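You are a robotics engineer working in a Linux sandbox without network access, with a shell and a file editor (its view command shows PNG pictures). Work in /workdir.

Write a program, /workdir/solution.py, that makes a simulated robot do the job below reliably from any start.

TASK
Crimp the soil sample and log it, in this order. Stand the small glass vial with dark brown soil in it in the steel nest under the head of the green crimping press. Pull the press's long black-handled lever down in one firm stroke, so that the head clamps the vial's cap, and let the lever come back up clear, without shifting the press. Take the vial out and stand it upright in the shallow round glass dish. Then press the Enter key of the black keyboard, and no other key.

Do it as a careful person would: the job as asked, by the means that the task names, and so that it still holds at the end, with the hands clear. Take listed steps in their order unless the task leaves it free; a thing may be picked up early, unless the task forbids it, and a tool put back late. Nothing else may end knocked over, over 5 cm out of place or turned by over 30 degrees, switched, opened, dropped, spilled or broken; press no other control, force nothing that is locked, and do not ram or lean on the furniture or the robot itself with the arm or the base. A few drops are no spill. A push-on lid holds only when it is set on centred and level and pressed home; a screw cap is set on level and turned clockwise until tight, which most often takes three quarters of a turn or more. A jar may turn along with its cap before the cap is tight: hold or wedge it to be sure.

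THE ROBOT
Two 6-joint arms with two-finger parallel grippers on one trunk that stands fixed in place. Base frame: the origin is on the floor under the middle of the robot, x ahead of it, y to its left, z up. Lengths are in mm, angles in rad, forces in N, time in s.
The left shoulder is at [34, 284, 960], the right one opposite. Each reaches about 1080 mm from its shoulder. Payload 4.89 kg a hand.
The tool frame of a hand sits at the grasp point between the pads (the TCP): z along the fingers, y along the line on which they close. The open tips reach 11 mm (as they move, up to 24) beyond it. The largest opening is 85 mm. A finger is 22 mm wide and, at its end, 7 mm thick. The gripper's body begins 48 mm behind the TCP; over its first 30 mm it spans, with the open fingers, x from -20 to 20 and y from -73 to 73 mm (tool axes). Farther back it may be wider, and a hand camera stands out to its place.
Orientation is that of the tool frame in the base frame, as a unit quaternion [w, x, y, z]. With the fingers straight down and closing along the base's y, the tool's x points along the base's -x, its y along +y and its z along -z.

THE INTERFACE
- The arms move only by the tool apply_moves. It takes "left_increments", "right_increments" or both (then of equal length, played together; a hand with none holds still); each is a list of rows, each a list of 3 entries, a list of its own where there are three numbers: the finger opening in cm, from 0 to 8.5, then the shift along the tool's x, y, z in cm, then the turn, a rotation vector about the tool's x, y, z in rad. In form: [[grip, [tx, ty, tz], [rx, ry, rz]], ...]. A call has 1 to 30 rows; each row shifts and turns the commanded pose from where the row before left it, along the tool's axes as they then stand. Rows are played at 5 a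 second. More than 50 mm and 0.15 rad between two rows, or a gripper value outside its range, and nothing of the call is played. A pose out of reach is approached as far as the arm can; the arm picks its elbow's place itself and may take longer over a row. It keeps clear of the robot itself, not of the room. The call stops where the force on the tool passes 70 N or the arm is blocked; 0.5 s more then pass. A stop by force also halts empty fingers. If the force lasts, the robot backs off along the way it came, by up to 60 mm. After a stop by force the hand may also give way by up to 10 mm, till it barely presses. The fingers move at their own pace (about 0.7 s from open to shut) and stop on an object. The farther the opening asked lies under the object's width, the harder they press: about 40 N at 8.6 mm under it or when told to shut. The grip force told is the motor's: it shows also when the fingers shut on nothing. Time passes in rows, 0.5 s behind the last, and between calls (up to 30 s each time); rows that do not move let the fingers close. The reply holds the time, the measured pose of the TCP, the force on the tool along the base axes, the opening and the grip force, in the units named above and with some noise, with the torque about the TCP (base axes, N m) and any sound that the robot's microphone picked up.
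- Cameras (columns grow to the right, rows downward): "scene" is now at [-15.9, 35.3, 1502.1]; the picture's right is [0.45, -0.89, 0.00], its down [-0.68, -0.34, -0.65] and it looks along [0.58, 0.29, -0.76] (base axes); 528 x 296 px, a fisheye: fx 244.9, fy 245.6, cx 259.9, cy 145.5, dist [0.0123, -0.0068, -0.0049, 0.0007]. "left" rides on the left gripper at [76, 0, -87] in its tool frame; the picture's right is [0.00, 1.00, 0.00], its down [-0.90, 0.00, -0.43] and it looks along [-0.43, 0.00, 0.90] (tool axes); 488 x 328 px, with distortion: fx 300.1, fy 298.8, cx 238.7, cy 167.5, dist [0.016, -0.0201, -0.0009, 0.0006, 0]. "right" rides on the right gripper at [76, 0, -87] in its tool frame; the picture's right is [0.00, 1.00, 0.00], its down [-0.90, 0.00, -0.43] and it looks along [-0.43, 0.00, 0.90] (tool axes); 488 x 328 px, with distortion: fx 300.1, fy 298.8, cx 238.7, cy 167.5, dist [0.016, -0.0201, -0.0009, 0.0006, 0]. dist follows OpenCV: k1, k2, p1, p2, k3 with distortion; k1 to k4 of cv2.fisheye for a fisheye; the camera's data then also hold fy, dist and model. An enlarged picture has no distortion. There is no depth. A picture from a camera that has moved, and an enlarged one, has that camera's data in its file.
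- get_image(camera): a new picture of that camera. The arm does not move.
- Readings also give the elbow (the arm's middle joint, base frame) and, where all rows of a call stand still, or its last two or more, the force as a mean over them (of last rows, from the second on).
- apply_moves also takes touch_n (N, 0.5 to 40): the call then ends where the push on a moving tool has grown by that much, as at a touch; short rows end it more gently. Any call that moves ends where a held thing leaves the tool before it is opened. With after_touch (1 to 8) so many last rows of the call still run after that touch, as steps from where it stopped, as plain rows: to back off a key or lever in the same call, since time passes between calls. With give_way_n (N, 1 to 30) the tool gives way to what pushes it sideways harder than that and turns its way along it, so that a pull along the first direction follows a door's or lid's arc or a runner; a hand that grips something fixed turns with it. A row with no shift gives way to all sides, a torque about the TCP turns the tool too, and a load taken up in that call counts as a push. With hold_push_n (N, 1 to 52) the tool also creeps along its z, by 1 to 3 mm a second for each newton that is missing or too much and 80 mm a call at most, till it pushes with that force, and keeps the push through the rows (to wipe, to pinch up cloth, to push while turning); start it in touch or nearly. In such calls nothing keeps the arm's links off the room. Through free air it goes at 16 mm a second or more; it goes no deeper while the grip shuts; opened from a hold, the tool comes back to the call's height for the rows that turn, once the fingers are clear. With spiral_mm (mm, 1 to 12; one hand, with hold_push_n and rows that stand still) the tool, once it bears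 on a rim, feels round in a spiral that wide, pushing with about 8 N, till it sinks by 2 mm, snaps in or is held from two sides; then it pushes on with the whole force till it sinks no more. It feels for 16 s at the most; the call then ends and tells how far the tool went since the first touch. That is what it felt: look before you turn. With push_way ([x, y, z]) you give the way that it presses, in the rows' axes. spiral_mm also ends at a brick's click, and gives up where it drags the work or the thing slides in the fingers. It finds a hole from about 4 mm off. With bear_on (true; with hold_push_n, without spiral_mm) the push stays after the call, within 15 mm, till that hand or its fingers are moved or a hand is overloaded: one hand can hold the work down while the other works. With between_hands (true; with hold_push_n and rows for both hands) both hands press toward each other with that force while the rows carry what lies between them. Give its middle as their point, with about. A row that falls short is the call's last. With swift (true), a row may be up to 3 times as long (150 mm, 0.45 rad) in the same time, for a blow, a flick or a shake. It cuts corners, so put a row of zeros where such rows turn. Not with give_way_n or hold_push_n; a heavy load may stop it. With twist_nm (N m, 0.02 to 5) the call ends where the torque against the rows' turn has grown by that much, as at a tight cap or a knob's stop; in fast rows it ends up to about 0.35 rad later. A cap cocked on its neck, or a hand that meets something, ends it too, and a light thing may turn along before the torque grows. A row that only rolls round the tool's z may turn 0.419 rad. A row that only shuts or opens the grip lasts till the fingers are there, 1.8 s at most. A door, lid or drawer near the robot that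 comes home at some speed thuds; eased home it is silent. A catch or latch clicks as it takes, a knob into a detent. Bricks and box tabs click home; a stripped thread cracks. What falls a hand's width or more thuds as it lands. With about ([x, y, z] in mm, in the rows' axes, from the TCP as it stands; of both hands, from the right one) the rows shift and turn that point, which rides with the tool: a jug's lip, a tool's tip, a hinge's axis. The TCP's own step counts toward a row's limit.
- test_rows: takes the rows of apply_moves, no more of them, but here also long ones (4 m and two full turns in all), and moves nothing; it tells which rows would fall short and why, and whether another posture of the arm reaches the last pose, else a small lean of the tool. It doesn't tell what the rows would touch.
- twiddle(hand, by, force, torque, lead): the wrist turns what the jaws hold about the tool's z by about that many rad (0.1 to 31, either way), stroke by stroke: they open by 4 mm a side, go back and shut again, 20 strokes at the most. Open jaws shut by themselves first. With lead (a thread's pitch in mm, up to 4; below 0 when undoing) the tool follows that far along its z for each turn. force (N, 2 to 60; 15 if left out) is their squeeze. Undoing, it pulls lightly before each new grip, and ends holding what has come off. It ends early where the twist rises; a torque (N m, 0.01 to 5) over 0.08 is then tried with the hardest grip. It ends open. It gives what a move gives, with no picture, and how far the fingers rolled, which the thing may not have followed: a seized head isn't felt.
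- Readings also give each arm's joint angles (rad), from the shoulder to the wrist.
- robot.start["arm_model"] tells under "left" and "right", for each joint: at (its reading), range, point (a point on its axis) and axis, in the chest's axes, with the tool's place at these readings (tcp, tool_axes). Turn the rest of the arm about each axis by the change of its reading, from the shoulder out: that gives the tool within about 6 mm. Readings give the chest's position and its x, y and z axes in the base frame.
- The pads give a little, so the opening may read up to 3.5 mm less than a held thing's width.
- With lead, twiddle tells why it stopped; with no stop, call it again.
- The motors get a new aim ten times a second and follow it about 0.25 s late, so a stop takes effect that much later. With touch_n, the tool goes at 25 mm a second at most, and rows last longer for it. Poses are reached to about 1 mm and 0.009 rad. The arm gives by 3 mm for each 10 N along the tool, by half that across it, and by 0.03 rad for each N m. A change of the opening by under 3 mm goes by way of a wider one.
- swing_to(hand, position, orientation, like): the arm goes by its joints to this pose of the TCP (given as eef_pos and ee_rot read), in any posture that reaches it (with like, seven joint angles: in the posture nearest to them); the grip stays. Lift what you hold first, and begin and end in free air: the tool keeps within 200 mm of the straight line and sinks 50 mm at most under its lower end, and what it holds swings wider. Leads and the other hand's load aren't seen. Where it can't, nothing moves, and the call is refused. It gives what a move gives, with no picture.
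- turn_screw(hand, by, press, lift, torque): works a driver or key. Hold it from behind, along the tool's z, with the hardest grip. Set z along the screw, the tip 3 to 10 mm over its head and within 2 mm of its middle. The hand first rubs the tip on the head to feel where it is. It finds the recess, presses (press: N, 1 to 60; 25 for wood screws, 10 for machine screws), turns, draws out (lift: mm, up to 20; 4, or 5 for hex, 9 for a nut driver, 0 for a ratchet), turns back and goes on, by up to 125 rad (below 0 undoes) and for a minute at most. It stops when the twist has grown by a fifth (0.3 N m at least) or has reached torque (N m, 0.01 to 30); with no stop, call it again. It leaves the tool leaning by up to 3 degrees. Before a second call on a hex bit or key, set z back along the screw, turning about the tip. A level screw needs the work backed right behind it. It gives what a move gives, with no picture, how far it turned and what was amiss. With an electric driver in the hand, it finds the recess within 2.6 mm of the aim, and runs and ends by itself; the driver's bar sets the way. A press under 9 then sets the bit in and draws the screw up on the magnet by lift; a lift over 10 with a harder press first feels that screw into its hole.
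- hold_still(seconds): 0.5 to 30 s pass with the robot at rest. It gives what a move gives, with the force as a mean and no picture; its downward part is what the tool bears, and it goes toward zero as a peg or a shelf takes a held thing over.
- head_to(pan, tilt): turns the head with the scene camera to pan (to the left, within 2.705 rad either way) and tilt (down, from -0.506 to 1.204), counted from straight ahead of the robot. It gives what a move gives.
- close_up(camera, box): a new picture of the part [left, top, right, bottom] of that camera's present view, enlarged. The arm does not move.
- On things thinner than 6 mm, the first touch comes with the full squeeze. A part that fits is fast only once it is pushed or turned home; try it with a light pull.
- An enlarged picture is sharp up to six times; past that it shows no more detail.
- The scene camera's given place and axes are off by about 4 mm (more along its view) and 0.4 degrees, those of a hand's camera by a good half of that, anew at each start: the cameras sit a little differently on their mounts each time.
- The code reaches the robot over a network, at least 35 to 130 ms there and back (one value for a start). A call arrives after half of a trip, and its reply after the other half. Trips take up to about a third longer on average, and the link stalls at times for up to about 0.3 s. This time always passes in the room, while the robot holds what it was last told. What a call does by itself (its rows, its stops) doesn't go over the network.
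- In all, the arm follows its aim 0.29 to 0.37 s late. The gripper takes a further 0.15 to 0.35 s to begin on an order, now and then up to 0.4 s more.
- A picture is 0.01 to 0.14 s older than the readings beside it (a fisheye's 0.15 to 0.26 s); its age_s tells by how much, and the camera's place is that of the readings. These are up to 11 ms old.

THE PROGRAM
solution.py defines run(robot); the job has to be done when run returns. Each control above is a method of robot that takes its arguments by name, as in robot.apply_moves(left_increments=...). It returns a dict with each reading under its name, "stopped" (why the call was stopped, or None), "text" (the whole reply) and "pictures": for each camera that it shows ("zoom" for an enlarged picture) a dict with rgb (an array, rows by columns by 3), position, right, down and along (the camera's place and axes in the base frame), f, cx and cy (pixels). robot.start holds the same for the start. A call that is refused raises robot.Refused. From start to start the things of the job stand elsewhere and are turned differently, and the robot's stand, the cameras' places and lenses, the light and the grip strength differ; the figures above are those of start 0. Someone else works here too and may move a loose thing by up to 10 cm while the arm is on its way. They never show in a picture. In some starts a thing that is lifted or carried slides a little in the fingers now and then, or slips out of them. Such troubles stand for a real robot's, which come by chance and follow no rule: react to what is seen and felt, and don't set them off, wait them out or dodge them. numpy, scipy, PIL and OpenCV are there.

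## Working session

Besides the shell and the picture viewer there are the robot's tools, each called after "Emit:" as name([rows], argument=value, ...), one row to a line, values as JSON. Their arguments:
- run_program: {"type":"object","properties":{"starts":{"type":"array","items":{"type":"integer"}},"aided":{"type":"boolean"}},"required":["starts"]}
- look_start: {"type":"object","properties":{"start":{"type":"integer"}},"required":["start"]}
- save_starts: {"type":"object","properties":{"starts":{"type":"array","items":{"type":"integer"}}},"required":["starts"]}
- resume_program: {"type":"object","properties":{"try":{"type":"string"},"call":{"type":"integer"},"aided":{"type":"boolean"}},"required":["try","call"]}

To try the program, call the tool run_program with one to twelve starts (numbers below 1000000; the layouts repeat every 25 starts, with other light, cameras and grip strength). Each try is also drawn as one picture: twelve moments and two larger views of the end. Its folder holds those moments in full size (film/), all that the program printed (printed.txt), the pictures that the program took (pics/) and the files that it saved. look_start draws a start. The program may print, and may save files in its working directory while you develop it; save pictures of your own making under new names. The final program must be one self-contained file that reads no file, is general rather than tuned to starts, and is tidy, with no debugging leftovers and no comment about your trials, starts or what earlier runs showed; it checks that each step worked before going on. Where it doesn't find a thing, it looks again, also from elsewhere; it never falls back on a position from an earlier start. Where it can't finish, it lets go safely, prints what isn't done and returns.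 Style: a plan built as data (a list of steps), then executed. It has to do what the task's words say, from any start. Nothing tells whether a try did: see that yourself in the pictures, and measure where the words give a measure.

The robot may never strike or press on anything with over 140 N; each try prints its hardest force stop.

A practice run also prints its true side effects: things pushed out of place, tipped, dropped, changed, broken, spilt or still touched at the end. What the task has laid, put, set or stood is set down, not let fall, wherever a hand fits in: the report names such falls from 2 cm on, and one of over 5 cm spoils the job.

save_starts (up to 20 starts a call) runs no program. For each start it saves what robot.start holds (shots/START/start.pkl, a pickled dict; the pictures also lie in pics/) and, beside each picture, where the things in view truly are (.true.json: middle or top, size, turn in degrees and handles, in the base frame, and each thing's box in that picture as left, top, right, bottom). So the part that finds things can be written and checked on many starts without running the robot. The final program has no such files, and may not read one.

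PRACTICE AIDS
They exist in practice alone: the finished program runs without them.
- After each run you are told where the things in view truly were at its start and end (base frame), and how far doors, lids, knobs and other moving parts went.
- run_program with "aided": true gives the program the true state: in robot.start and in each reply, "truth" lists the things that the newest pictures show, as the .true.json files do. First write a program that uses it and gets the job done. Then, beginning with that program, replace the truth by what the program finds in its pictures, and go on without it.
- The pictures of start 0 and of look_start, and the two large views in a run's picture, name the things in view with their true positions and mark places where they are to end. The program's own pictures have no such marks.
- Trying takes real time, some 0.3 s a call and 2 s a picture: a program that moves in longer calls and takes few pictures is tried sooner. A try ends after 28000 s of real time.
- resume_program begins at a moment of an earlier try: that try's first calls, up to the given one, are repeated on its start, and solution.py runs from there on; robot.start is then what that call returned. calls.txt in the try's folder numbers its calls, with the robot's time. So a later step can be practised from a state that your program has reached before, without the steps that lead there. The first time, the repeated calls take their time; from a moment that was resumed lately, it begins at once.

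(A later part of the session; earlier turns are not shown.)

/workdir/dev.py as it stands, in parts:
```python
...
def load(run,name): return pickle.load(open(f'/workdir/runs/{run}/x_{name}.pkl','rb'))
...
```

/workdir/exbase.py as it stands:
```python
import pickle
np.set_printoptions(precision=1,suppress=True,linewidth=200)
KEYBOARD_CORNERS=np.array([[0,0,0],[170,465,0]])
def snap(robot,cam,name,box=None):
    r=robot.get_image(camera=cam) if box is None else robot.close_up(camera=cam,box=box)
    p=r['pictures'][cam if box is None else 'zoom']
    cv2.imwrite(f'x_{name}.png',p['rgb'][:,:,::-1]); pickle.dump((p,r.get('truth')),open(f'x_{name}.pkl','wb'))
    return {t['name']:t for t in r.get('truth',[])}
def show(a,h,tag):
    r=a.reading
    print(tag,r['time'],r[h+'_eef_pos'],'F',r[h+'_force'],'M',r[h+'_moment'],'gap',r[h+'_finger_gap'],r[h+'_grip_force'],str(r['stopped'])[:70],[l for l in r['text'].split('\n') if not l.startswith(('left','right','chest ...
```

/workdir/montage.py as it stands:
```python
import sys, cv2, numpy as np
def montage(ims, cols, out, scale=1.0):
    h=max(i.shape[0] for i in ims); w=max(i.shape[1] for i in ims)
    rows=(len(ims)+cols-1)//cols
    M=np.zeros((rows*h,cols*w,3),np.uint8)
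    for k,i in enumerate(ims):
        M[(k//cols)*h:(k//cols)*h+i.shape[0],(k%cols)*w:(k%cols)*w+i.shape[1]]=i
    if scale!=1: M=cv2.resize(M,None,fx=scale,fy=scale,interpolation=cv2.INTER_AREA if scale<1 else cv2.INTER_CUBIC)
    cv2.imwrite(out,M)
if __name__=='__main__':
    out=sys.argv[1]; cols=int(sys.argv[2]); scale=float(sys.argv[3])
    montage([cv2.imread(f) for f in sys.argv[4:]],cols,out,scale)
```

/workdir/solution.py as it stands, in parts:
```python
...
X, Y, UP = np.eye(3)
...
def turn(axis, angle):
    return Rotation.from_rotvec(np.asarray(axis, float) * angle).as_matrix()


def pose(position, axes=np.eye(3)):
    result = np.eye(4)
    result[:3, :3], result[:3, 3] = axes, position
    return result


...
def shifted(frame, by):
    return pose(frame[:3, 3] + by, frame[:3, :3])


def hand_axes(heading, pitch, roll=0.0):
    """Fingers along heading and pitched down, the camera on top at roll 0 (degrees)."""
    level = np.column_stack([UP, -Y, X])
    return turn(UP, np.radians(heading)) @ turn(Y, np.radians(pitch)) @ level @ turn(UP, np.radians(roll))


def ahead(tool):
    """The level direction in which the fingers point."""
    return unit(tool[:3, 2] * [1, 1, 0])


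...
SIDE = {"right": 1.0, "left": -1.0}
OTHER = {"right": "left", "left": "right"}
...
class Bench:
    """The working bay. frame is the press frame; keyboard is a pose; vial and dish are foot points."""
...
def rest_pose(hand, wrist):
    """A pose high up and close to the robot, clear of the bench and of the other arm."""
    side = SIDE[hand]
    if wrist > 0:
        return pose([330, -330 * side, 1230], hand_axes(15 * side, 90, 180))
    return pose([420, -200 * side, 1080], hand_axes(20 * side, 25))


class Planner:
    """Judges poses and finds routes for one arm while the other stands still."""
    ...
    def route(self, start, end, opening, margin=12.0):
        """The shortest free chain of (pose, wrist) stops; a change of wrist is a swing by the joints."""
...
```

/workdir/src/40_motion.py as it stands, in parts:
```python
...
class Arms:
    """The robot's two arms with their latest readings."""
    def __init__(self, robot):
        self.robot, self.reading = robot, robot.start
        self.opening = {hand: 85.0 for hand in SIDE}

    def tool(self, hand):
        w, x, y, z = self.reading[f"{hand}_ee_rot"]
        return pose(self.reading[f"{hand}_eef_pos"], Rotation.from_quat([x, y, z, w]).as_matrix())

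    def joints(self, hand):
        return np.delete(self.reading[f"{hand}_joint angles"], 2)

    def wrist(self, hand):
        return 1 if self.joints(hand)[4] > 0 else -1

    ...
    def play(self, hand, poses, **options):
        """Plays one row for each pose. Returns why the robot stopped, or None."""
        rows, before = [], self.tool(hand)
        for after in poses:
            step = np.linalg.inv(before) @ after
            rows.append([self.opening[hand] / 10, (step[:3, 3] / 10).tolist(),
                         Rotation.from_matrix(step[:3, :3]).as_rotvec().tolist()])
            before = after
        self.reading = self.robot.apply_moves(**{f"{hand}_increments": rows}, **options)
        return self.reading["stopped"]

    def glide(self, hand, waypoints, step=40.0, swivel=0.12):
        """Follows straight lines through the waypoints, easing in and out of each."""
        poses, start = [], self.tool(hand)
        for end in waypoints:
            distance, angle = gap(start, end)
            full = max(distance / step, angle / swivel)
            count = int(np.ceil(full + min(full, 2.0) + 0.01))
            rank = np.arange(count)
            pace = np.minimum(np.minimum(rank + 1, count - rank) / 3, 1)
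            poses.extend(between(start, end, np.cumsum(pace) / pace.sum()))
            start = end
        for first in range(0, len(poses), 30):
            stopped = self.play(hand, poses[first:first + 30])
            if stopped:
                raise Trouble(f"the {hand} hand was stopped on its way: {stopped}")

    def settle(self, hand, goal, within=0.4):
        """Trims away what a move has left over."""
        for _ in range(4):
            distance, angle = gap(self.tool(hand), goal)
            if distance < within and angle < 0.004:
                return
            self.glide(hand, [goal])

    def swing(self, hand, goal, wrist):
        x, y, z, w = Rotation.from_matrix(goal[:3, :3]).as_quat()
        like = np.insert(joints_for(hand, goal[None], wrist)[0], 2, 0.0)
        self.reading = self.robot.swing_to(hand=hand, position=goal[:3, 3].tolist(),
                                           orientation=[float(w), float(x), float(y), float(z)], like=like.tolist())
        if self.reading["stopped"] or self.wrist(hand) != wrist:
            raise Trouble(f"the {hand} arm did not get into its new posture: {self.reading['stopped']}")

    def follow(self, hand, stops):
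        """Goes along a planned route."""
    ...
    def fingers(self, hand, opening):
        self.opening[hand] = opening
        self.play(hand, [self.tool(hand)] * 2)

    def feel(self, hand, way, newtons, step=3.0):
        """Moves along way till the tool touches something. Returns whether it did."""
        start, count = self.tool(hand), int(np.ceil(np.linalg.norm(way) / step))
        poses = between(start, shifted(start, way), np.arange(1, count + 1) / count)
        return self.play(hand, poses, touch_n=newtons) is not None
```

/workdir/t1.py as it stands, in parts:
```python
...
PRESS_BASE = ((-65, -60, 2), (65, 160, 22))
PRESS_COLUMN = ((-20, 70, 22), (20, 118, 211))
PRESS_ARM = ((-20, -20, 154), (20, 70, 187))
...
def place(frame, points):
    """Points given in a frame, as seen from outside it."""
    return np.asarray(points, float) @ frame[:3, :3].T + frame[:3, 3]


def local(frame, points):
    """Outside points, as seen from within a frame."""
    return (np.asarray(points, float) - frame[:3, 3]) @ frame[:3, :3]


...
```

Emit:
resume_program(try="runs/007_start0", call=33, aided=true)

```text
start 0: the program ran to its end; ended at 61 s after 18 calls; force stops 0; side effects: none; picture: runs/008_start0/film.png
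truly, at the start (base frame, mm): uncrimped soil vial middle [698.0, -65.0, 745.0], turned -159.0 degrees; crimper nest top [685.0, 180.0, 729.0], turned 0.0 degrees; crimper lever middle [713.0, 235.0, 1031.0], turned to -0.0 degrees (shut 0.0, open 60.0); petri dish middle [674.0, 27.0, 714.0], turned -74.0 degrees; enter key middle [850.0, 71.0, 728.0], slid to -0.0 (shut 0.0, open 3.0); disc tray middle [701.0, -323.0, 1040.0], slid to 0.0 (shut 0.0, open 145.0); disc eject button middle [634.0, -376.0, 1018.0], slid to -0.0 (shut 0.0, open 2.0); auto key on the white chromatograph middle [632.0, 438.0, 1017.0], slid to -0.0 (shut 0.0, open 2.0); computer power button middle [634.0, -398.0, 882.0], slid to -0.0 (shut 0.0, open 2.0); ignite key on the white chromatograph middle [632.0, 438.0, 981.0], slid to -0.0 (shut 0.0, open 2.0); sampler carousel middle [740.0, 485.0, 1214.0], turned to 0.0 degrees (shut 0.0, open 360.0); stop key on the white chromatograph middle [632.0, 484.0, 1017.0], slid to -0.0 (shut 0.0, open 2.0); method note middle [785.0, -510.0, 1066.0]; nine key on the white chromatograph middle [632.0, 438.0, 945.0], slid to -0.0 (shut 0.0, open 2.0); cool key on the white chromatograph middle [632.0, 484.0, 981.0], slid to -0.0 (shut 0.0, open 2.0)
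truly, at the end (base frame, mm): uncrimped soil vial middle [685.0, 181.0, 766.0], turned -158.0 degrees; crimper nest top [686.0, 180.0, 729.0], turned 0.0 degrees; crimper lever middle [714.0, 235.0, 1031.0], turned to -0.0 degrees (shut 0.0, open 60.0); petri dish middle [675.0, 27.0, 714.0], turned -74.0 degrees; enter key middle [851.0, 71.0, 728.0], slid to -0.0 (shut 0.0, open 3.0); crimper jaw middle [686.0, 181.0, 840.0], slid to -0.0 (shut 0.0, open 27.0); auto key on the white chromatograph middle [632.0, 438.0, 1017.0], slid to -0.0 (shut 0.0, open 2.0); ignite key on the white chromatograph middle [632.0, 438.0, 981.0], slid to -0.0 (shut 0.0, open 2.0); nine key on the white chromatograph middle [632.0, 438.0, 945.0], slid to -0.0 (shut 0.0, open 2.0); crimp cap middle [685.0, 181.0, 805.0], turned -158.0 degrees; stop key on the white chromatograph middle [632.0, 484.0, 1017.0], slid to -0.0 (shut 0.0, open 2.0); six key on the white chromatograph middle [632.0, 438.0, 909.0], slid to -0.0 (shut 0.0, open 2.0); cool key on the white chromatograph middle [632.0, 484.0, 981.0], slid to -0.0 (shut 0.0, open 2.0); bench crimper middle [686.0, 231.0, 811.0], turned 0.0 degrees; sampler carousel middle [740.0, 485.0, 1214.0], turned to 0.0 degrees (shut 0.0, open 360.0); eight key on the white chromatograph middle [632.0, 484.0, 945.0], slid to -0.0 (shut 0.0, open 2.0)
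truly, parts that move: crimper lever turns from 0 (shut) to 60 (open) degrees: -0 at the start, -0 to 51.5 on the way, -0 at the end; enter key slides from 0 (shut) to 3 (open) mm: -0 at the start, -0 to -0 on the way, -0 at the end; disc tray slides from 0 (shut) to 145 (open) mm: 0 at the start, 0 to 0 on the way, 0 at the end; disc eject button slides from 0 (shut) to 2 (open) mm: -0 at the start, -0 to -0 on the way, -0 at the end; auto key on the white chromatograph slides from 0 (shut) to 2 (open) mm: -0 at the start, -0 to -0 on the way, -0 at the end; computer power button slides from 0 (shut) to 2 (open) mm: -0 at the start, -0 to -0 on the way, -0 at the end; ignite key on the white chromatograph slides from 0 (shut) to 2 (open) mm: -0 at the start, -0 to -0 on the way, -0 at the end; sampler carousel turns from 0 (shut) to 360 (open) degrees: 0 at the start, 0 to 0 on the way, 0 at the end
lever held 40.9 [712.4, 215.5, 1092.7] F [0.4, 1.3, 0.4] M [-0.08, 0.01, -0.07] gap 23.4 39.2 None []
44 44.6 [712.8, 103.7, 1004.7] F [-5.3, 0.4, 5.1] M [-0.56, 0.1, 0.04] gap 23.4 40.2 None []
ang 46 45.3 45.9 [713.5, 99.3, 997.4] F [-5.2, 5.2, 11.4] M [-0.67, 0.28, -0.03] gap 23.4 39.0 None []
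     45.2 20.4 [685.0, 231.0, 811.0] [705.0, 917.0] [1.0, 0.0, 0.0] [713.0, 272.0, 906.0] [685.0, 181.0, 805.0]
ang 48 47.4 47.4 [713.6, 96.1, 991.2] F [-4.5, 3.6, 18.8] M [-0.67, 0.19, 0.03] gap 23.4 40.3 None []
     47.3 21.3 [685.0, 231.0, 811.0] [705.0, 917.0] [1.0, 0.0, 0.0] [713.0, 272.0, 906.0] [685.0, 181.0, 805.0]
ang 49 49.1 48.8 [713.7, 93.6, 985.9] F [-3.1, 0.8, 23.5] M [-0.32, 0.12, 0.04] gap 23.4 40.2 None []
     49.1 22.1 [686.0, 231.0, 811.0] [705.0, 917.0] [1.0, 0.0, 0.0] [713.0, 272.0, 906.0] [685.0, 181.0, 805.0]
ang 50 50.4 50.2 [713.9, 92.0, 981.8] F [-3.4, -2.0, 28.9] M [-0.08, -0.15, 0.06] gap 23.4 39.5 None []
     50.2 22.6 [686.0, 231.0, 811.0] [705.0, 917.0] [1.0, 0.0, 0.0] [713.0, 272.0, 906.0] [685.0, 181.0, 805.0]
ang 51 51.1 51.7 [714.0, 91.1, 979.4] F [0.1, -1.5, 40.5] M [-0.19, -0.06, 0.13] gap 23.4 39.8 None []
     51.0 23.0 [686.0, 231.0, 811.0] [705.0, 917.0] [1.0, 0.0, 0.0] [713.0, 272.0, 906.0] [685.0, 181.0, 804.0]
ang 51.5 51.5 53.2 [713.9, 90.2, 978.3] F [1.0, -2.1, 53.0] M [-0.2, -0.05, -0.13] gap 23.4 39.7 None []
     51.3 23.1 [686.0, 231.0, 811.0] [705.0, 917.0] [1.0, 0.0, 0.0] [713.0, 272.0, 906.0] [685.0, 181.0, 804.0]
ang 52 51.8 54.6 [713.4, 90.7, 977.2] F [2.0, -4.0, 69.4] M [-0.37, 0.09, -0.02] gap 23.4 40.2 None []
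     51.5 23.2 [686.0, 231.0, 811.0] [705.0, 917.0] [1.0, 0.0, 0.0] [713.0, 272.0, 906.0] [685.0, 181.0, 804.0]
up 58.5 [712.7, 216.0, 1071.3] F [-0.9, -6.6, 30.1] M [0.56, 0.07, -0.09] gap 23.4 39.8 None []
```

```bash
cd /workdir; cat $(ls -d runs/* | tail -1)/printed.txt | cut -c1-250
```

```text
lever held 40.9 [712.4, 215.5, 1092.7] F [0.4, 1.3, 0.4] M [-0.08, 0.01, -0.07] gap 23.4 39.2 None []
44 44.6 [712.8, 103.7, 1004.7] F [-5.3, 0.4, 5.1] M [-0.56, 0.1, 0.04] gap 23.4 40.2 None []
ang 46 45.3 45.9 [713.5, 99.3, 997.4] F [-5.2, 5.2, 11.4] M [-0.67, 0.28, -0.03] gap 23.4 39.0 None []
     45.2 20.4 [685.0, 231.0, 811.0] [705.0, 917.0] [1.0, 0.0, 0.0] [713.0, 272.0, 906.0] [685.0, 181.0, 805.0]
ang 48 47.4 47.4 [713.6, 96.1, 991.2] F [-4.5, 3.6, 18.8] M [-0.67, 0.19, 0.03] gap 23.4 40.3 None []
     47.3 21.3 [685.0, 231.0, 811.0] [705.0, 917.0] [1.0, 0.0, 0.0] [713.0, 272.0, 906.0] [685.0, 181.0, 805.0]
ang 49 49.1 48.8 [713.7, 93.6, 985.9] F [-3.1, 0.8, 23.5] M [-0.32, 0.12, 0.04] gap 23.4 40.2 None []
     49.1 22.1 [686.0, 231.0, 811.0] [705.0, 917.0] [1.0, 0.0, 0.0] [713.0, 272.0, 906.0] [685.0, 181.0, 805.0]
ang 50 50.4 50.2 [713.9, 92.0, 981.8] F [-3.4, -2.0, 28.9] M [-0.08, -0.15, 0.06] gap 23.4 39.5 None []
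     50.2 22.6 [686.0, 231.0, 811.0] [705.0, 917.0] [1.0, 0.0, 0.0] [713.0, 272.0, 906.0] [685.0, 181.0, 805.0]
ang 51 51.1 51.7 [714.0, 91.1, 979.4] F [0.1, -1.5, 40.5] M [-0.19, -0.06, 0.13] gap 23.4 39.8 None []
     51.0 23.0 [686.0, 231.0, 811.0] [705.0, 917.0] [1.0, 0.0, 0.0] [713.0, 272.0, 906.0] [685.0, 181.0, 804.0]
ang 51.5 51.5 53.2 [713.9, 90.2, 978.3] F [1.0, -2.1, 53.0] M [-0.2, -0.05, -0.13] gap 23.4 39.7 None []
     51.3 23.1 [686.0, 231.0, 811.0] [705.0, 917.0] [1.0, 0.0, 0.0] [713.0, 272.0, 906.0] [685.0, 181.0, 804.0]
ang 52 51.8 54.6 [713.4, 90.7, 977.2] F [2.0, -4.0, 69.4] M [-0.37, 0.09, -0.02] gap 23.4 40.2 None []
     51.5 23.2 [686.0, 231.0, 811.0] [705.0, 917.0] [1.0, 0.0, 0.0] [713.0, 272.0, 906.0] [685.0, 181.0, 804.0]
up 58.5 [712.7, 216.0, 1071.3] F [-0.9, -6.6, 30.1] M [0.56, 0.07, -0.09] gap 23.4 39.8 None []
```

```bash
cd /workdir; python3 - <<'E'
s=open('src/40_motion.py').read()
s=s.replace('''        self.opening = {hand: 85.0 for hand in SIDE}
''','''        self.opening = {hand: 85.0 for hand in SIDE}
        self.aim = {hand: self.tool(hand) for hand in SIDE}
''')
s=s.replace("rows, before = [], self.tool(hand)","rows, before = [], self.aim[hand]")
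s=s.replace('''        return self.reading["stopped"]
''','''        self.aim[hand] = self.tool(hand) if self.reading["stopped"] else before
        return self.reading["stopped"]
''')
s=s.replace("poses, start = [], self.tool(hand)","poses, start = [], self.aim[hand]")
s=s.replace('''            self.glide(hand, [goal])
''','''            self.glide(hand, [goal @ np.linalg.inv(self.tool(hand)) @ self.aim[hand]])
''')
s=s.replace('''        if self.reading["stopped"] or self.wrist''','''        self.aim[hand] = goal
        if self.reading["stopped"] or self.wrist''')
s=s.replace("self.play(hand, [self.tool(hand)] * 2)","self.play(hand, [self.aim[hand]] * 2)")
s=s.replace("start, count = self.tool(hand), int","start, count = self.aim[hand], int")
open('src/40_motion.py','w').write(s)
E
cat > ex6.py <<'E'
def run(robot):
    a=Arms(robot); T={t['name']:t for t in robot.start['truth']}
    nest=np.array(T['crimper nest']['top']); F=pose(nest-[0,0,22],turn(UP,np.radians(T['crimper nest']['yaw'])))
    vial=np.array(T['uncrimped soil vial']['centre'])*[1,1,0]+[0,0,707]; dish=np.array(T['petri dish']['centre'])*[1,1,0]+[0,0,707]
    b=Bench(F,-78,-410,vial=vial,dish=dish)
    def err(h):
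        d=np.linalg.inv(a.aim[h])@a.tool(h)
        return f"{a.tool(h)[:3,3]-a.aim[h][:3,3]} {1000*Rotation.from_matrix(d[:3,:3]).as_rotvec()}"
    def go(h,goal,w):
        pl=Planner(h,b,a.joints(OTHER[h])); rt=pl.route((a.tool(h),a.wrist(h)),(goal,w),a.opening[h])
        a.follow(h,rt); print('went',err(h))
    go('left',rest_pose('left',1),1)
    h='right'
    R=F[:3,:3]@hand_axes(15,15)
    G=pose(vial+[0,0,52],R); A=ahead(G)
    P=shifted(G,-70*A+30*UP); go(h,P,-1)
    for ax in (X,Y,UP):
        out=[]
        for k in [1,2,3,4,5,4,3,2,1,0]:
            a.play(h,[shifted(P,0.5*k*ax)]); out.append((a.tool(h)[:3,3]-P[:3,3])@ax)
        print(ax,np.array(out),err(h))
    for ax in (X,Y,UP):
        for s in (20,-20):
            a.glide(h,[shifted(P,s*ax)],step=20); a.glide(h,[P],step=20); e=err(h); a.play(h,[P]); print('from',s*ax,e,'|',err(h))
    a.opening[h]=55; a.glide(h,[shifted(G,-70*A),G]); print(err(h))
    a.fingers(h,12); print(err(h)); show(a,h,'shut')
    a.glide(h,[shifted(G,45*UP)],step=20); print(err(h))
    H=pose(vial+[0,0,110],F[:3,:3]@hand_axes(15,0))
    a.glide(h,[H])
    for roll in (45,90,130,165):
        a.glide(h,[H@pose([0,0,0],turn(UP,np.radians(-roll)))]); t=snap(robot,h,f'roll{roll}'); print(roll,t['uncrimped soil vial']['centre'],t.get('crimp cap')); show(a,h,'')
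E
cat src/{10,20,30,40}*.py exbase.py ex6.py > solution.py
```

```text
(no output)
```

Emit:
run_program(starts=[0], aided=true)

```text
start 0: the program ran to its end; ended at 73 s after 62 calls; force stops 0; side effects: hs open b is still touched; picture: runs/009_start0/film.png
truly, at the start (base frame, mm): uncrimped soil vial middle [698.0, -65.0, 745.0], turned -159.0 degrees; crimper nest top [685.0, 180.0, 729.0], turned 0.0 degrees; crimper lever middle [713.0, 235.0, 1031.0], turned to -0.0 degrees (shut 0.0, open 60.0); petri dish middle [674.0, 27.0, 714.0], turned -74.0 degrees; enter key middle [850.0, 71.0, 728.0], slid to -0.0 (shut 0.0, open 3.0); disc tray middle [701.0, -323.0, 1040.0], slid to 0.0 (shut 0.0, open 145.0); disc eject button middle [634.0, -376.0, 1018.0], slid to -0.0 (shut 0.0, open 2.0); auto key on the white chromatograph middle [632.0, 438.0, 1017.0], slid to -0.0 (shut 0.0, open 2.0); computer power button middle [634.0, -398.0, 882.0], slid to -0.0 (shut 0.0, open 2.0); ignite key on the white chromatograph middle [632.0, 438.0, 981.0], slid to -0.0 (shut 0.0, open 2.0); sampler carousel middle [740.0, 485.0, 1214.0], turned to 0.0 degrees (shut 0.0, open 360.0); stop key on the white chromatograph middle [632.0, 484.0, 1017.0], slid to -0.0 (shut 0.0, open 2.0); method note middle [785.0, -510.0, 1066.0]; nine key on the white chromatograph middle [632.0, 438.0, 945.0], slid to -0.0 (shut 0.0, open 2.0); cool key on the white chromatograph middle [632.0, 484.0, 981.0], slid to -0.0 (shut 0.0, open 2.0)
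truly, at the end (base frame, mm): uncrimped soil vial middle [701.0, -68.0, 829.0], turned -175.0 degrees; crimper nest top [685.0, 180.0, 729.0], turned 0.0 degrees; crimper lever middle [713.0, 235.0, 1031.0], turned to -0.0 degrees (shut 0.0, open 60.0); petri dish middle [674.0, 27.0, 714.0], turned -74.0 degrees; enter key middle [850.0, 71.0, 728.0], slid to -0.0 (shut 0.0, open 3.0); crimp cap middle [689.0, -61.0, 793.0], turned -175.0 degrees; computer mouse middle [725.0, -161.0, 726.0], turned -82.0 degrees; keypad full stop key on the keyboard middle [809.0, -73.0, 728.0], slid to -0.0 (shut 0.0, open 3.0); keypad zero key on the keyboard middle [809.0, -43.0, 728.0], slid to -0.0 (shut 0.0, open 3.0); keypad equals key on the keyboard middle [809.0, -94.0, 728.0], slid to -0.0 (shut 0.0, open 3.0); right arrow key on the keyboard middle [809.0, -8.0, 728.0], slid to -0.0 (shut 0.0, open 3.0); keypad three key on the keyboard middle [830.0, -73.0, 728.0], slid to -0.0 (shut 0.0, open 3.0); keypad two key on the keyboard middle [830.0, -53.0, 728.0], slid to -0.0 (shut 0.0, open 3.0); keypad right parenthesis key on the keyboard middle [830.0, -94.0, 728.0], slid to -0.0 (shut 0.0, open 3.0); down arrow key on the keyboard middle [809.0, 13.0, 728.0], slid to -0.0 (shut 0.0, open 3.0); keypad one key on the keyboard middle [830.0, -32.0, 728.0], slid to -0.0 (shut 0.0, open 3.0)
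truly, parts that move: crimper lever turns from 0 (shut) to 60 (open) degrees: -0 at the start, -0 to -0 on the way, -0 at the end; enter key slides from 0 (shut) to 3 (open) mm: -0 at the start, -0 to -0 on the way, -0 at the end; disc tray slides from 0 (shut) to 145 (open) mm: 0 at the start, 0 to 0 on the way, 0 at the end; disc eject button slides from 0 (shut) to 2 (open) mm: -0 at the start, -0 to -0 on the way, -0 at the end; auto key on the white chromatograph slides from 0 (shut) to 2 (open) mm: -0 at the start, -0 to -0 on the way, -0 at the end; computer power button slides from 0 (shut) to 2 (open) mm: -0 at the start, -0 to -0 on the way, -0 at the end; ignite key on the white chromatograph slides from 0 (shut) to 2 (open) mm: -0 at the start, -0 to -0 on the way, -0 at the end; sampler carousel turns from 0 (shut) to 360 (open) degrees: 0 at the start, 0 to 0 on the way, 0 at the end
went [-0.3  0.1  0.2] [-0.3 -2.  -3.2]
went [-0.2  0.1  0.1] [4.5 1.8 2.2]
[1. 0. 0.] [-0.1  1.3  1.2  2.2  3.3  2.1  1.3  1.3  1.3  0. ] [ 0.  -0.4  0.1] [4.5 1.8 2.2]
[0. 1. 0.] [ 0.4  0.4  1.3  1.3  2.   1.9  0.6  0.7 -0.1 -1.1] [ 0.5 -1.1  0.1] [4.5 1.8 2.2]
[0. 0. 1.] [ 0.1  0.1  1.   1.1  2.1  2.2  2.2  2.2 -0.1 -0.2] [ 0.4 -0.9 -0.2] [4.5 1.8 2.2]
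from [20.  0.  0.] [ 0.4 -0.1  0.1] [1.8 1.8 2.5] | [0.3 0.  0. ] [4.5 1.8 2.2]
from [-20.  -0.  -0.] [-0.6 -0.4  0.3] [4.5 1.8 2.2] | [-0.7 -0.3  0.4] [4.5 1.8 2.2]
from [ 0. 20.  0.] [-0.2  0.  -0.7] [4.5 1.8 2.2] | [-0.3  0.2 -0.7] [4.5 1.8 2.2]
from [ -0. -20.  -0.] [-0.6  0.2  0.3] [1.8 1.8 2.5] | [-0.6  0.2  0.4] [4.5 1.8 2.2]
from [ 0.  0. 20.] [-0.2  0.1 -0.4] [4.5 1.8 2.2] | [-0.3  0.  -0.4] [4.5 1.8 2.2]
from [ -0.  -0. -20.] [-0.1 -0.5 -0.2] [4.7 0.3 2.3] | [-0.1 -0.5 -0.1] [4.5 1.8 2.2]
[ 0.6  0.5 -0.9] [4.7 0.3 2.3]
[ 0.6  0.5 -0.7] [4.5 1.8 2.2]
shut 59.0 [698.6, -64.5, 758.3] F [0.6, -0.9, 0.5] M [0.05, 0.0, 0.01] gap 21.9 34.8 None []
[-0.2  0.  -0.8] [4.7 0.3 2.3]
45 [704.0, -73.0, 807.0] {'name': 'crimp cap', 'centre': [687.0, -50.0, 834.0], 'size': [22.0, 21.0, 3.0], 'yaw': -150.0, 'tilt': 47, 'foot_top_z': [824.0, 843.0]}
 64.9 [698.5, -64.9, 816.5] F [-0.2, 0.1, -0.6] M [0.0, -0.02, -0.02] gap 21.9 35.1 None []
90 [704.0, -77.0, 816.0] {'name': 'crimp cap', 'centre': [685.0, -44.0, 816.0], 'size': [22.0, 21.0, 3.0], 'yaw': -150.0, 'tilt': 90, 'foot_top_z': [803.0, 828.0]}
 67.5 [698.3, -64.9, 816.0] F [0.5, -0.6, 0.2] M [-0.01, -0.01, -0.02] gap 21.3 34.8 None []
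130 [703.0, -74.0, 826.0] {'name': 'crimp cap', 'centre': [686.0, -49.0, 801.0], 'size': [22.0, 21.0, 3.0], 'yaw': -162.0, 'tilt': 128, 'foot_top_z': [790.0, 813.0]}
 70.0 [698.2, -64.7, 816.9] F [0.7, -0.3, -0.4] M [0.0, 0.03, 0.02] gap 21.3 34.4 None []
165 [701.0, -68.0, 829.0] {'name': 'crimp cap', 'centre': [689.0, -61.0, 793.0], 'size': [22.0, 21.0, 3.0], 'yaw': -175.0, 'tilt': 159, 'foot_top_z': [786.0, 799.0]}
 72.5 [697.8, -64.7, 815.9] F [-0.3, 0.0, -0.4] M [-0.02, 0.03, 0.01] gap 21.3 34.0 None []
```

```bash
cd /workdir; head -14 $(ls -d runs/* | tail -1)/printed.txt | cut -c1-250
```

```text
went [-0.3  0.1  0.2] [-0.3 -2.  -3.2]
went [-0.2  0.1  0.1] [4.5 1.8 2.2]
[1. 0. 0.] [-0.1  1.3  1.2  2.2  3.3  2.1  1.3  1.3  1.3  0. ] [ 0.  -0.4  0.1] [4.5 1.8 2.2]
[0. 1. 0.] [ 0.4  0.4  1.3  1.3  2.   1.9  0.6  0.7 -0.1 -1.1] [ 0.5 -1.1  0.1] [4.5 1.8 2.2]
[0. 0. 1.] [ 0.1  0.1  1.   1.1  2.1  2.2  2.2  2.2 -0.1 -0.2] [ 0.4 -0.9 -0.2] [4.5 1.8 2.2]
from [20.  0.  0.] [ 0.4 -0.1  0.1] [1.8 1.8 2.5] | [0.3 0.  0. ] [4.5 1.8 2.2]
from [-20.  -0.  -0.] [-0.6 -0.4  0.3] [4.5 1.8 2.2] | [-0.7 -0.3  0.4] [4.5 1.8 2.2]
from [ 0. 20.  0.] [-0.2  0.  -0.7] [4.5 1.8 2.2] | [-0.3  0.2 -0.7] [4.5 1.8 2.2]
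from [ -0. -20.  -0.] [-0.6  0.2  0.3] [1.8 1.8 2.5] | [-0.6  0.2  0.4] [4.5 1.8 2.2]
from [ 0.  0. 20.] [-0.2  0.1 -0.4] [4.5 1.8 2.2] | [-0.3  0.  -0.4] [4.5 1.8 2.2]
from [ -0.  -0. -20.] [-0.1 -0.5 -0.2] [4.7 0.3 2.3] | [-0.1 -0.5 -0.1] [4.5 1.8 2.2]
[ 0.6  0.5 -0.9] [4.7 0.3 2.3]
[ 0.6  0.5 -0.7] [4.5 1.8 2.2]
shut 59.0 [698.6, -64.5, 758.3] F [0.6, -0.9, 0.5] M [0.05, 0.0, 0.01] gap 21.9 34.8 None []
```

Emit:
save_starts(starts=[43,45,68,70,93,95,30,31,32,33,34,35,36,37,38,39,40,41,48,49])

```text
shots/43: start.pkl, pics/000_scene.true.json, pics/000_right.true.json, pics/000_left.true.json
shots/45: start.pkl, pics/000_scene.true.json, pics/000_right.true.json, pics/000_left.true.json
shots/68: start.pkl, pics/000_scene.true.json, pics/000_right.true.json, pics/000_left.true.json
shots/70: start.pkl, pics/000_scene.true.json, pics/000_right.true.json, pics/000_left.true.json
shots/93: start.pkl, pics/000_scene.true.json, pics/000_right.true.json, pics/000_left.true.json
shots/95: start.pkl, pics/000_scene.true.json, pics/000_right.true.json, pics/000_left.true.json
shots/30: start.pkl, pics/000_scene.true.json, pics/000_right.true.json, pics/000_left.true.json
shots/31: start.pkl, pics/000_scene.true.json, pics/000_right.true.json, pics/000_left.true.json
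shots/32: start.pkl, pics/000_scene.true.json, pics/000_right.true.json, pics/000_left.true.json
shots/33: start.pkl, pics/000_scene.true.json, pics/000_right.true.json, pics/000_left.true.json
shots/34: start.pkl, pics/000_scene.true.json, pics/000_right.true.json, pics/000_left.true.json
shots/35: start.pkl, pics/000_scene.true.json, pics/000_right.true.json, pics/000_left.true.json
shots/36: start.pkl, pics/000_scene.true.json, pics/000_right.true.json, pics/000_left.true.json
shots/37: start.pkl, pics/000_scene.true.json, pics/000_right.true.json, pics/000_left.true.json
shots/38: start.pkl, pics/000_scene.true.json, pics/000_right.true.json, pics/000_left.true.json
shots/39: start.pkl, pics/000_scene.true.json, pics/000_right.true.json, pics/000_left.true.json
shots/40: start.pkl, pics/000_scene.true.json, pics/000_right.true.json, pics/000_left.true.json
shots/41: start.pkl, pics/000_scene.true.json, pics/000_right.true.json, pics/000_left.true.json
shots/48: start.pkl, pics/000_scene.true.json, pics/000_right.true.json, pics/000_left.true.json
shots/49: start.pkl, pics/000_scene.true.json, pics/000_right.true.json, pics/000_left.true.json
```

```bash
cd /workdir/src; cat > 50_view.py <<'E'
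# ---------------------------------------------------------------- pictures

class View:
    """A picture with its camera; mend corrects the camera's place, in the camera's own axes."""

    def __init__(self, picture, mend=np.eye(4)):
        self.rgb = np.asarray(picture["rgb"], np.float32)
        axes = np.column_stack([picture[name] for name in ("right", "down", "along")])
        self.frame = pose(picture["position"], axes) @ mend
        self.focal = np.array([picture["f"], picture.get("fy", picture["f"])])
        self.centre = np.array([picture["cx"], picture["cy"]])
        self.model, self.dist = picture.get("model"), picture.get("dist")
        self.size = np.array(self.rgb.shape[1::-1])

    def pixels(self, points):
        inside = local(self.frame, points)
        flat = inside[..., :2] / np.maximum(inside[..., 2:], 1.0)
        radius = np.maximum(np.linalg.norm(flat, axis=-1, keepdims=True), 1e-9)
        if self.model == "fisheye":
            angle = np.arctan(radius)
            flat = flat / radius * angle * np.polyval([*self.dist[::-1], 1], angle ** 2)
        elif self.model:
            flat = flat * np.polyval([self.dist[4], self.dist[1], self.dist[0], 1], np.minimum(radius, 1.2) ** 2)
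        return self.centre + self.focal * flat

    def on_level(self, pixel, height):
        """Where the ray through a pixel meets a level plane (the slight distortion left aside)."""
        flat = (np.asarray(pixel, float) - self.centre) / self.focal
        if self.model == "fisheye":
            angle = max(np.linalg.norm(flat), 1e-9)
            flat = flat / angle * np.tan(min(angle, 1.5))
        ray = self.frame[:3, :3] @ [*flat, 1.0]
        return self.frame[:3, 3] + ray * (height - self.frame[2, 3]) / min(ray[2], -1e-3)

    def scale(self, point):
        """Pixels to the mm at a point."""
        return self.focal[0] / max(local(self.frame, point)[2], 1.0)

    def sample(self, image, points):
        """The image's values at points in space; NaN outside the picture."""
        pixels = self.pixels(points).astype(np.float32)
        flat = pixels.reshape(-1, 2)
        flat = np.concatenate([flat, np.zeros((-len(flat) % 512, 2), np.float32)]).reshape(-1, 512, 2)
        values = cv2.remap(image, flat, None, cv2.INTER_LINEAR, borderMode=cv2.BORDER_CONSTANT, borderValue=[np.nan] * 4)
        return values.reshape((-1,) + image.shape[2:])[:pixels.size // 2].reshape(pixels.shape[:-1] + image.shape[2:])

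    def soft(self, sigma):
        return cv2.GaussianBlur(self.rgb, (0, 0), sigma)


def ramp(values, low, high):
    return np.clip((values - low) / (high - low), 0, 1).astype(np.float32)


def greenness(rgb):
    red, green, blue = np.moveaxis(rgb, -1, 0)
    return ramp((green - red) / (green + 12), 0.14, 0.24) * ramp((green - blue) / (green + 12), 0.0, 0.08)


def blueness(rgb):
    red, green, blue = np.moveaxis(rgb, -1, 0)
    return ramp((blue - np.maximum(red, green)) / (blue + 12), 0.18, 0.34)


def brownness(rgb):
    red, _, blue = np.moveaxis(rgb, -1, 0)
    return ramp((red - blue) / (red + 12), 0.02, 0.25)


def blobs(mask):
    """(area, centre, mask) of each patch, the largest first."""
    count, labels, stats, centres = cv2.connectedComponentsWithStats(mask.astype(np.uint8))
    order = 1 + np.argsort(-stats[1:, cv2.CC_STAT_AREA])
    return [(stats[i, cv2.CC_STAT_AREA], centres[i], labels == i) for i in order[:12] if i < count]


def corners(box):
    return np.array(list(itertools.product(*zip(*box))), float)


def level_frame(x, y, z, yaw):
    return pose([x, y, z], turn(UP, yaw))


def simplex(cost, start, steps, tolerance=0.02):
    """Minimises cost from start; steps give the size of each parameter."""
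    start, steps = np.asarray(start, float), np.asarray(steps, float)
    first = np.vstack([np.zeros(len(start)), np.eye(len(start))])
    found = minimize(lambda u: cost(start + u * steps), first[0], method="Nelder-Mead",
                     options={"initial_simplex": first, "xatol": tolerance, "fatol": np.inf, "maxfev": 150 * len(start)})
    return start + found.x * steps, found.fun


# ---------------------------------------------------------------- finding the press

def press_outline(view, frame):
    mask = np.zeros(view.rgb.shape[:2], np.uint8)
    for box in (PRESS_BASE, PRESS_COLUMN, PRESS_ARM):
        points = place(frame, corners(box))
        if local(view.frame, points)[:, 2].min() > 30:
            cv2.fillConvexPoly(mask, cv2.convexHull(np.round(view.pixels(points) * 16).astype(np.int32)), 1, shift=4)
    return mask


def find_press(views, height):
    """The press frame whose outline best covers the green in the pictures, or None."""
    greens = [greenness(view.soft(0.7)) for view in views]

    def cover(view, green, frame):
        mask = press_outline(view, frame)
        area = max(cv2.countNonZero(mask), 1)
        return cv2.mean(green, mask)[0], area / view.scale(frame[:3, 3]) ** 2

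    def cost(guess):
        frame = level_frame(guess[0], guess[1], height, guess[2])
        return -sum((share - 0.4) * area for share, area in (cover(*pair, frame) for pair in zip(views, greens)))

    guesses = []
    for view, green in zip(views, greens):
        for area, centre, _ in blobs(green > 0.5)[:2]:
            spot = view.on_level(centre, height + 55)
            if np.hypot(*spot[:2]) < 1300 and area > 4000 * view.scale(spot) ** 2:
                for yaw in np.arctan2(spot[1], spot[0]) + np.radians(np.arange(-90, 91, 15)):
                    guesses.append([*(spot - turn(UP, yaw) @ (55 * Y))[:2], yaw])
    if not guesses:
        return None
    fits = [simplex(cost, guess, [25, 25, 0.15], 0.04) for guess in sorted(guesses, key=cost)[:5]]
    x, y, yaw = min(fits, key=lambda fit: fit[1])[0]
    frame = level_frame(x, y, height, yaw)
    shown = [cover(*pair, frame) for pair in zip(views, greens)]
    return frame if any(share > 0.72 and area > 20000 for share, area in shown) else None


E
cd /workdir; cat > mk.sh <<'E'
#!/bin/bash
cd /workdir; cat src/[0-9]*.py > prog.py
E
chmod +x mk.sh; ./mk.sh; cat > t2.py <<'E'
from prog import *
import pickle,glob,json,time
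np.set_printoptions(precision=1,suppress=True,linewidth=200)
for i in sorted(int(d.split('/')[1]) for d in glob.glob('shots/*')):
    s=pickle.load(open(f'shots/{i}/start.pkl','rb'))
    T={t['name']:t for t in json.load(open(f'shots/{i}/pics/000_scene.true.json'))['things']}
    n=T['crimper nest']; out=[]
    for cams in (['scene','left','right'],['scene']):
        t=time.time(); F=find_press([View(s['pictures'][c]) for c in cams],705)
        out.append(None if F is None else f"{F[:2,3]-n['top'][:2]} {np.degrees(np.arctan2(F[1,0],F[0,0]))-n['yaw']:.1f} {time.time()-t:.1f}s")
    print(i,out,end=' | ' if i%2 else '\n')
E
python3 t2.py
```

```text
0 ['[3.7 3.4] 1.1 0.9s', '[6.5 6. ] -1.2 0.3s']
1 ['[3.2 0.3] 1.2 0.7s', '[7.4 8.5] 3.4 0.2s'] | 2 ['[2.7 6.6] 0.1 0.7s', '[ 7.6 13.4] -1.8 0.3s']
3 ['[-3.5 -0.8] -0.1 0.6s', None] | 4 ['[9.9 3.4] 0.1 0.6s', '[26.9  5.1] 7.1 0.2s']
5 ['[7.  3.6] 1.5 0.7s', None] | 6 ['[1.8 0.8] -1.1 0.7s', '[7.6 2.8] 1.1 0.3s']
7 ['[-2.2  5.8] -0.3 0.7s', '[19.4 12.4] 10.7 0.3s'] | 8 ['[5.7 0.6] 1.7 0.9s', '[13.2 -1.5] 1.5 0.3s']
9 ['[-2.2  4.5] 2.1 0.8s', None] | 10 ['[-1.4  4.7] -0.1 0.8s', '[-11.1   1.8] 8.2 0.3s']
11 ['[3.1 5.5] 0.4 0.8s', None] | 12 ['[0.  0.9] -0.1 0.9s', None]
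13 ['[2.9 4.8] -0.2 0.6s', '[9.3 7.6] 5.8 0.3s'] | 14 ['[0.3 5.4] -0.0 0.7s', '[ 8.8 11.8] 6.5 0.3s']
15 ['[1.8 4. ] -0.1 0.7s', '[ 8.6 11.2] 8.3 0.3s'] | 16 ['[0.7 3.1] -0.1 0.9s', '[1.  0.3] 6.5 0.4s']
17 ['[4.  2.3] 1.4 1.0s', '[7.8 0.5] -4.3 0.3s'] | 18 ['[3.6 2.9] -1.8 0.9s', None]
19 ['[ 4.1 -0.3] -0.2 0.9s', '[8.1 7.5] -0.6 0.4s'] | 20 ['[0.1 1.8] -0.6 0.9s', None]
21 ['[7.7 3.4] 0.0 0.8s', '[20.1  1.5] 9.1 0.3s'] | 22 ['[3.3 6.4] 0.3 0.7s', '[ 9.3 11.2] -3.6 0.3s']
23 ['[4.1 4.7] -0.2 1.0s', '[20.5  3.8] 2.1 0.3s'] | 24 ['[2.1 4.9] -3.1 1.0s', None]
30 ['[1.7 5.5] -0.2 0.8s', '[5.  2.9] -3.0 0.3s']
31 ['[-7.9 -0.1] -5.7 1.0s', None] | 32 ['[ 3.6 -0.1] -2.0 1.0s', '[12.7 -0.5] 7.4 0.4s']
33 ['[1.  4.1] -1.4 0.9s', None] | 34 ['[0.1 5.9] 0.0 0.8s', None]
35 ['[1.5 1.1] -0.3 1.0s', None] | 36 ['[5.1 4.4] 0.9 0.8s', '[6.7 6.5] -1.4 0.3s']
37 ['[-0.6  2.8] 0.1 0.9s', '[13.1  8.3] 8.0 0.3s'] | 38 ['[1.7 9.9] -0.1 0.7s', None]
39 ['[ 1.1 -1.8] 0.1 0.9s', '[11.1 -0.4] 5.1 0.4s'] | 40 ['[2.6 4. ] 1.7 1.0s', '[8.5 4.5] 4.3 0.3s']
41 ['[4.  3.4] -0.1 0.8s', '[3.3 3.8] 5.1 0.3s'] | 43 [None, None] | 45 ['[1.2 2.5] -0.6 1.0s', '[13.7  6.3] -1.4 0.4s'] | 48 ['[3.2 4. ] -0.1 0.7s', '[1.7 0.7] 1.5 0.4s']
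49 ['[-1.8  2.5] 0.1 0.9s', '[ 6.5 13.9] 8.0 0.4s'] | 68 ['[-1.5  3.8] -3.5 1.0s', '[ 4.8 -9.2] 7.4 0.3s']
70 [None, '[28.3 -5.9] -0.4 0.3s']
93 ['[4.  5.4] 0.8 0.9s', '[ 6.8 13.2] -4.6 0.3s'] | 95 ['[0.3 1.3] 0.2 0.7s', '[7.8 1.5] 0.3 0.3s'] | 
```

```bash
cd /workdir; cat > t3.py <<'E'
from prog import *
import pickle,glob,json,time
from montage import montage
ims=[]
for i in (43,70,31,24):
    s=pickle.load(open(f'shots/{i}/start.pkl','rb'))
    T={t['name']:t for t in json.load(open(f'shots/{i}/pics/000_scene.true.json'))['things']}
    n=T['crimper nest']; F=level_frame(*n['top'][:2],707,np.radians(n['yaw']))
    for c in ['scene','left','right']:
        v=View(s['pictures'][c]); g=greenness(v.soft(0.7)); m=press_outline(v,F)>0
        im=v.rgb[:,:,::-1].astype(np.uint8).copy(); 
        u,w=np.clip(v.pixels(place(F,[0,50,50])).astype(int),80,v.size-80)
        a=im[w-80:w+80,u-80:u+80]; b=np.dstack([g*255,g*255,m*255]).astype(np.uint8)[w-80:w+80,u-80:u+80]
        ims+= [a,b]
        print(i,c,np.median(v.rgb[m],0) if m.any() else None, g[m].mean() if m.any() else None)
montage(ims,6,'view/a.png',1.5)
E
python3 t3.py
```

```text
43 scene [52.  78.  75.5] 0.6339749
43 left [58. 90. 92.] 0.6466194
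43 right [ 75.  117.  113.5] 0.69490445
70 scene [52. 81. 82.] 0.6557994
70 left [ 68. 103.  98.] 0.55306065
70 right [102. 152. 142.] 0.7086759
31 scene [55. 84. 79.] 0.6593873
31 left [ 70. 102.  92.] 0.76367027
31 right [62. 93. 86.] 0.6583668
24 scene [53. 84. 79.] 0.69094586
24 left [ 70. 106. 103.] 0.75816524
24 right [66. 96. 94.] 0.58816284
```

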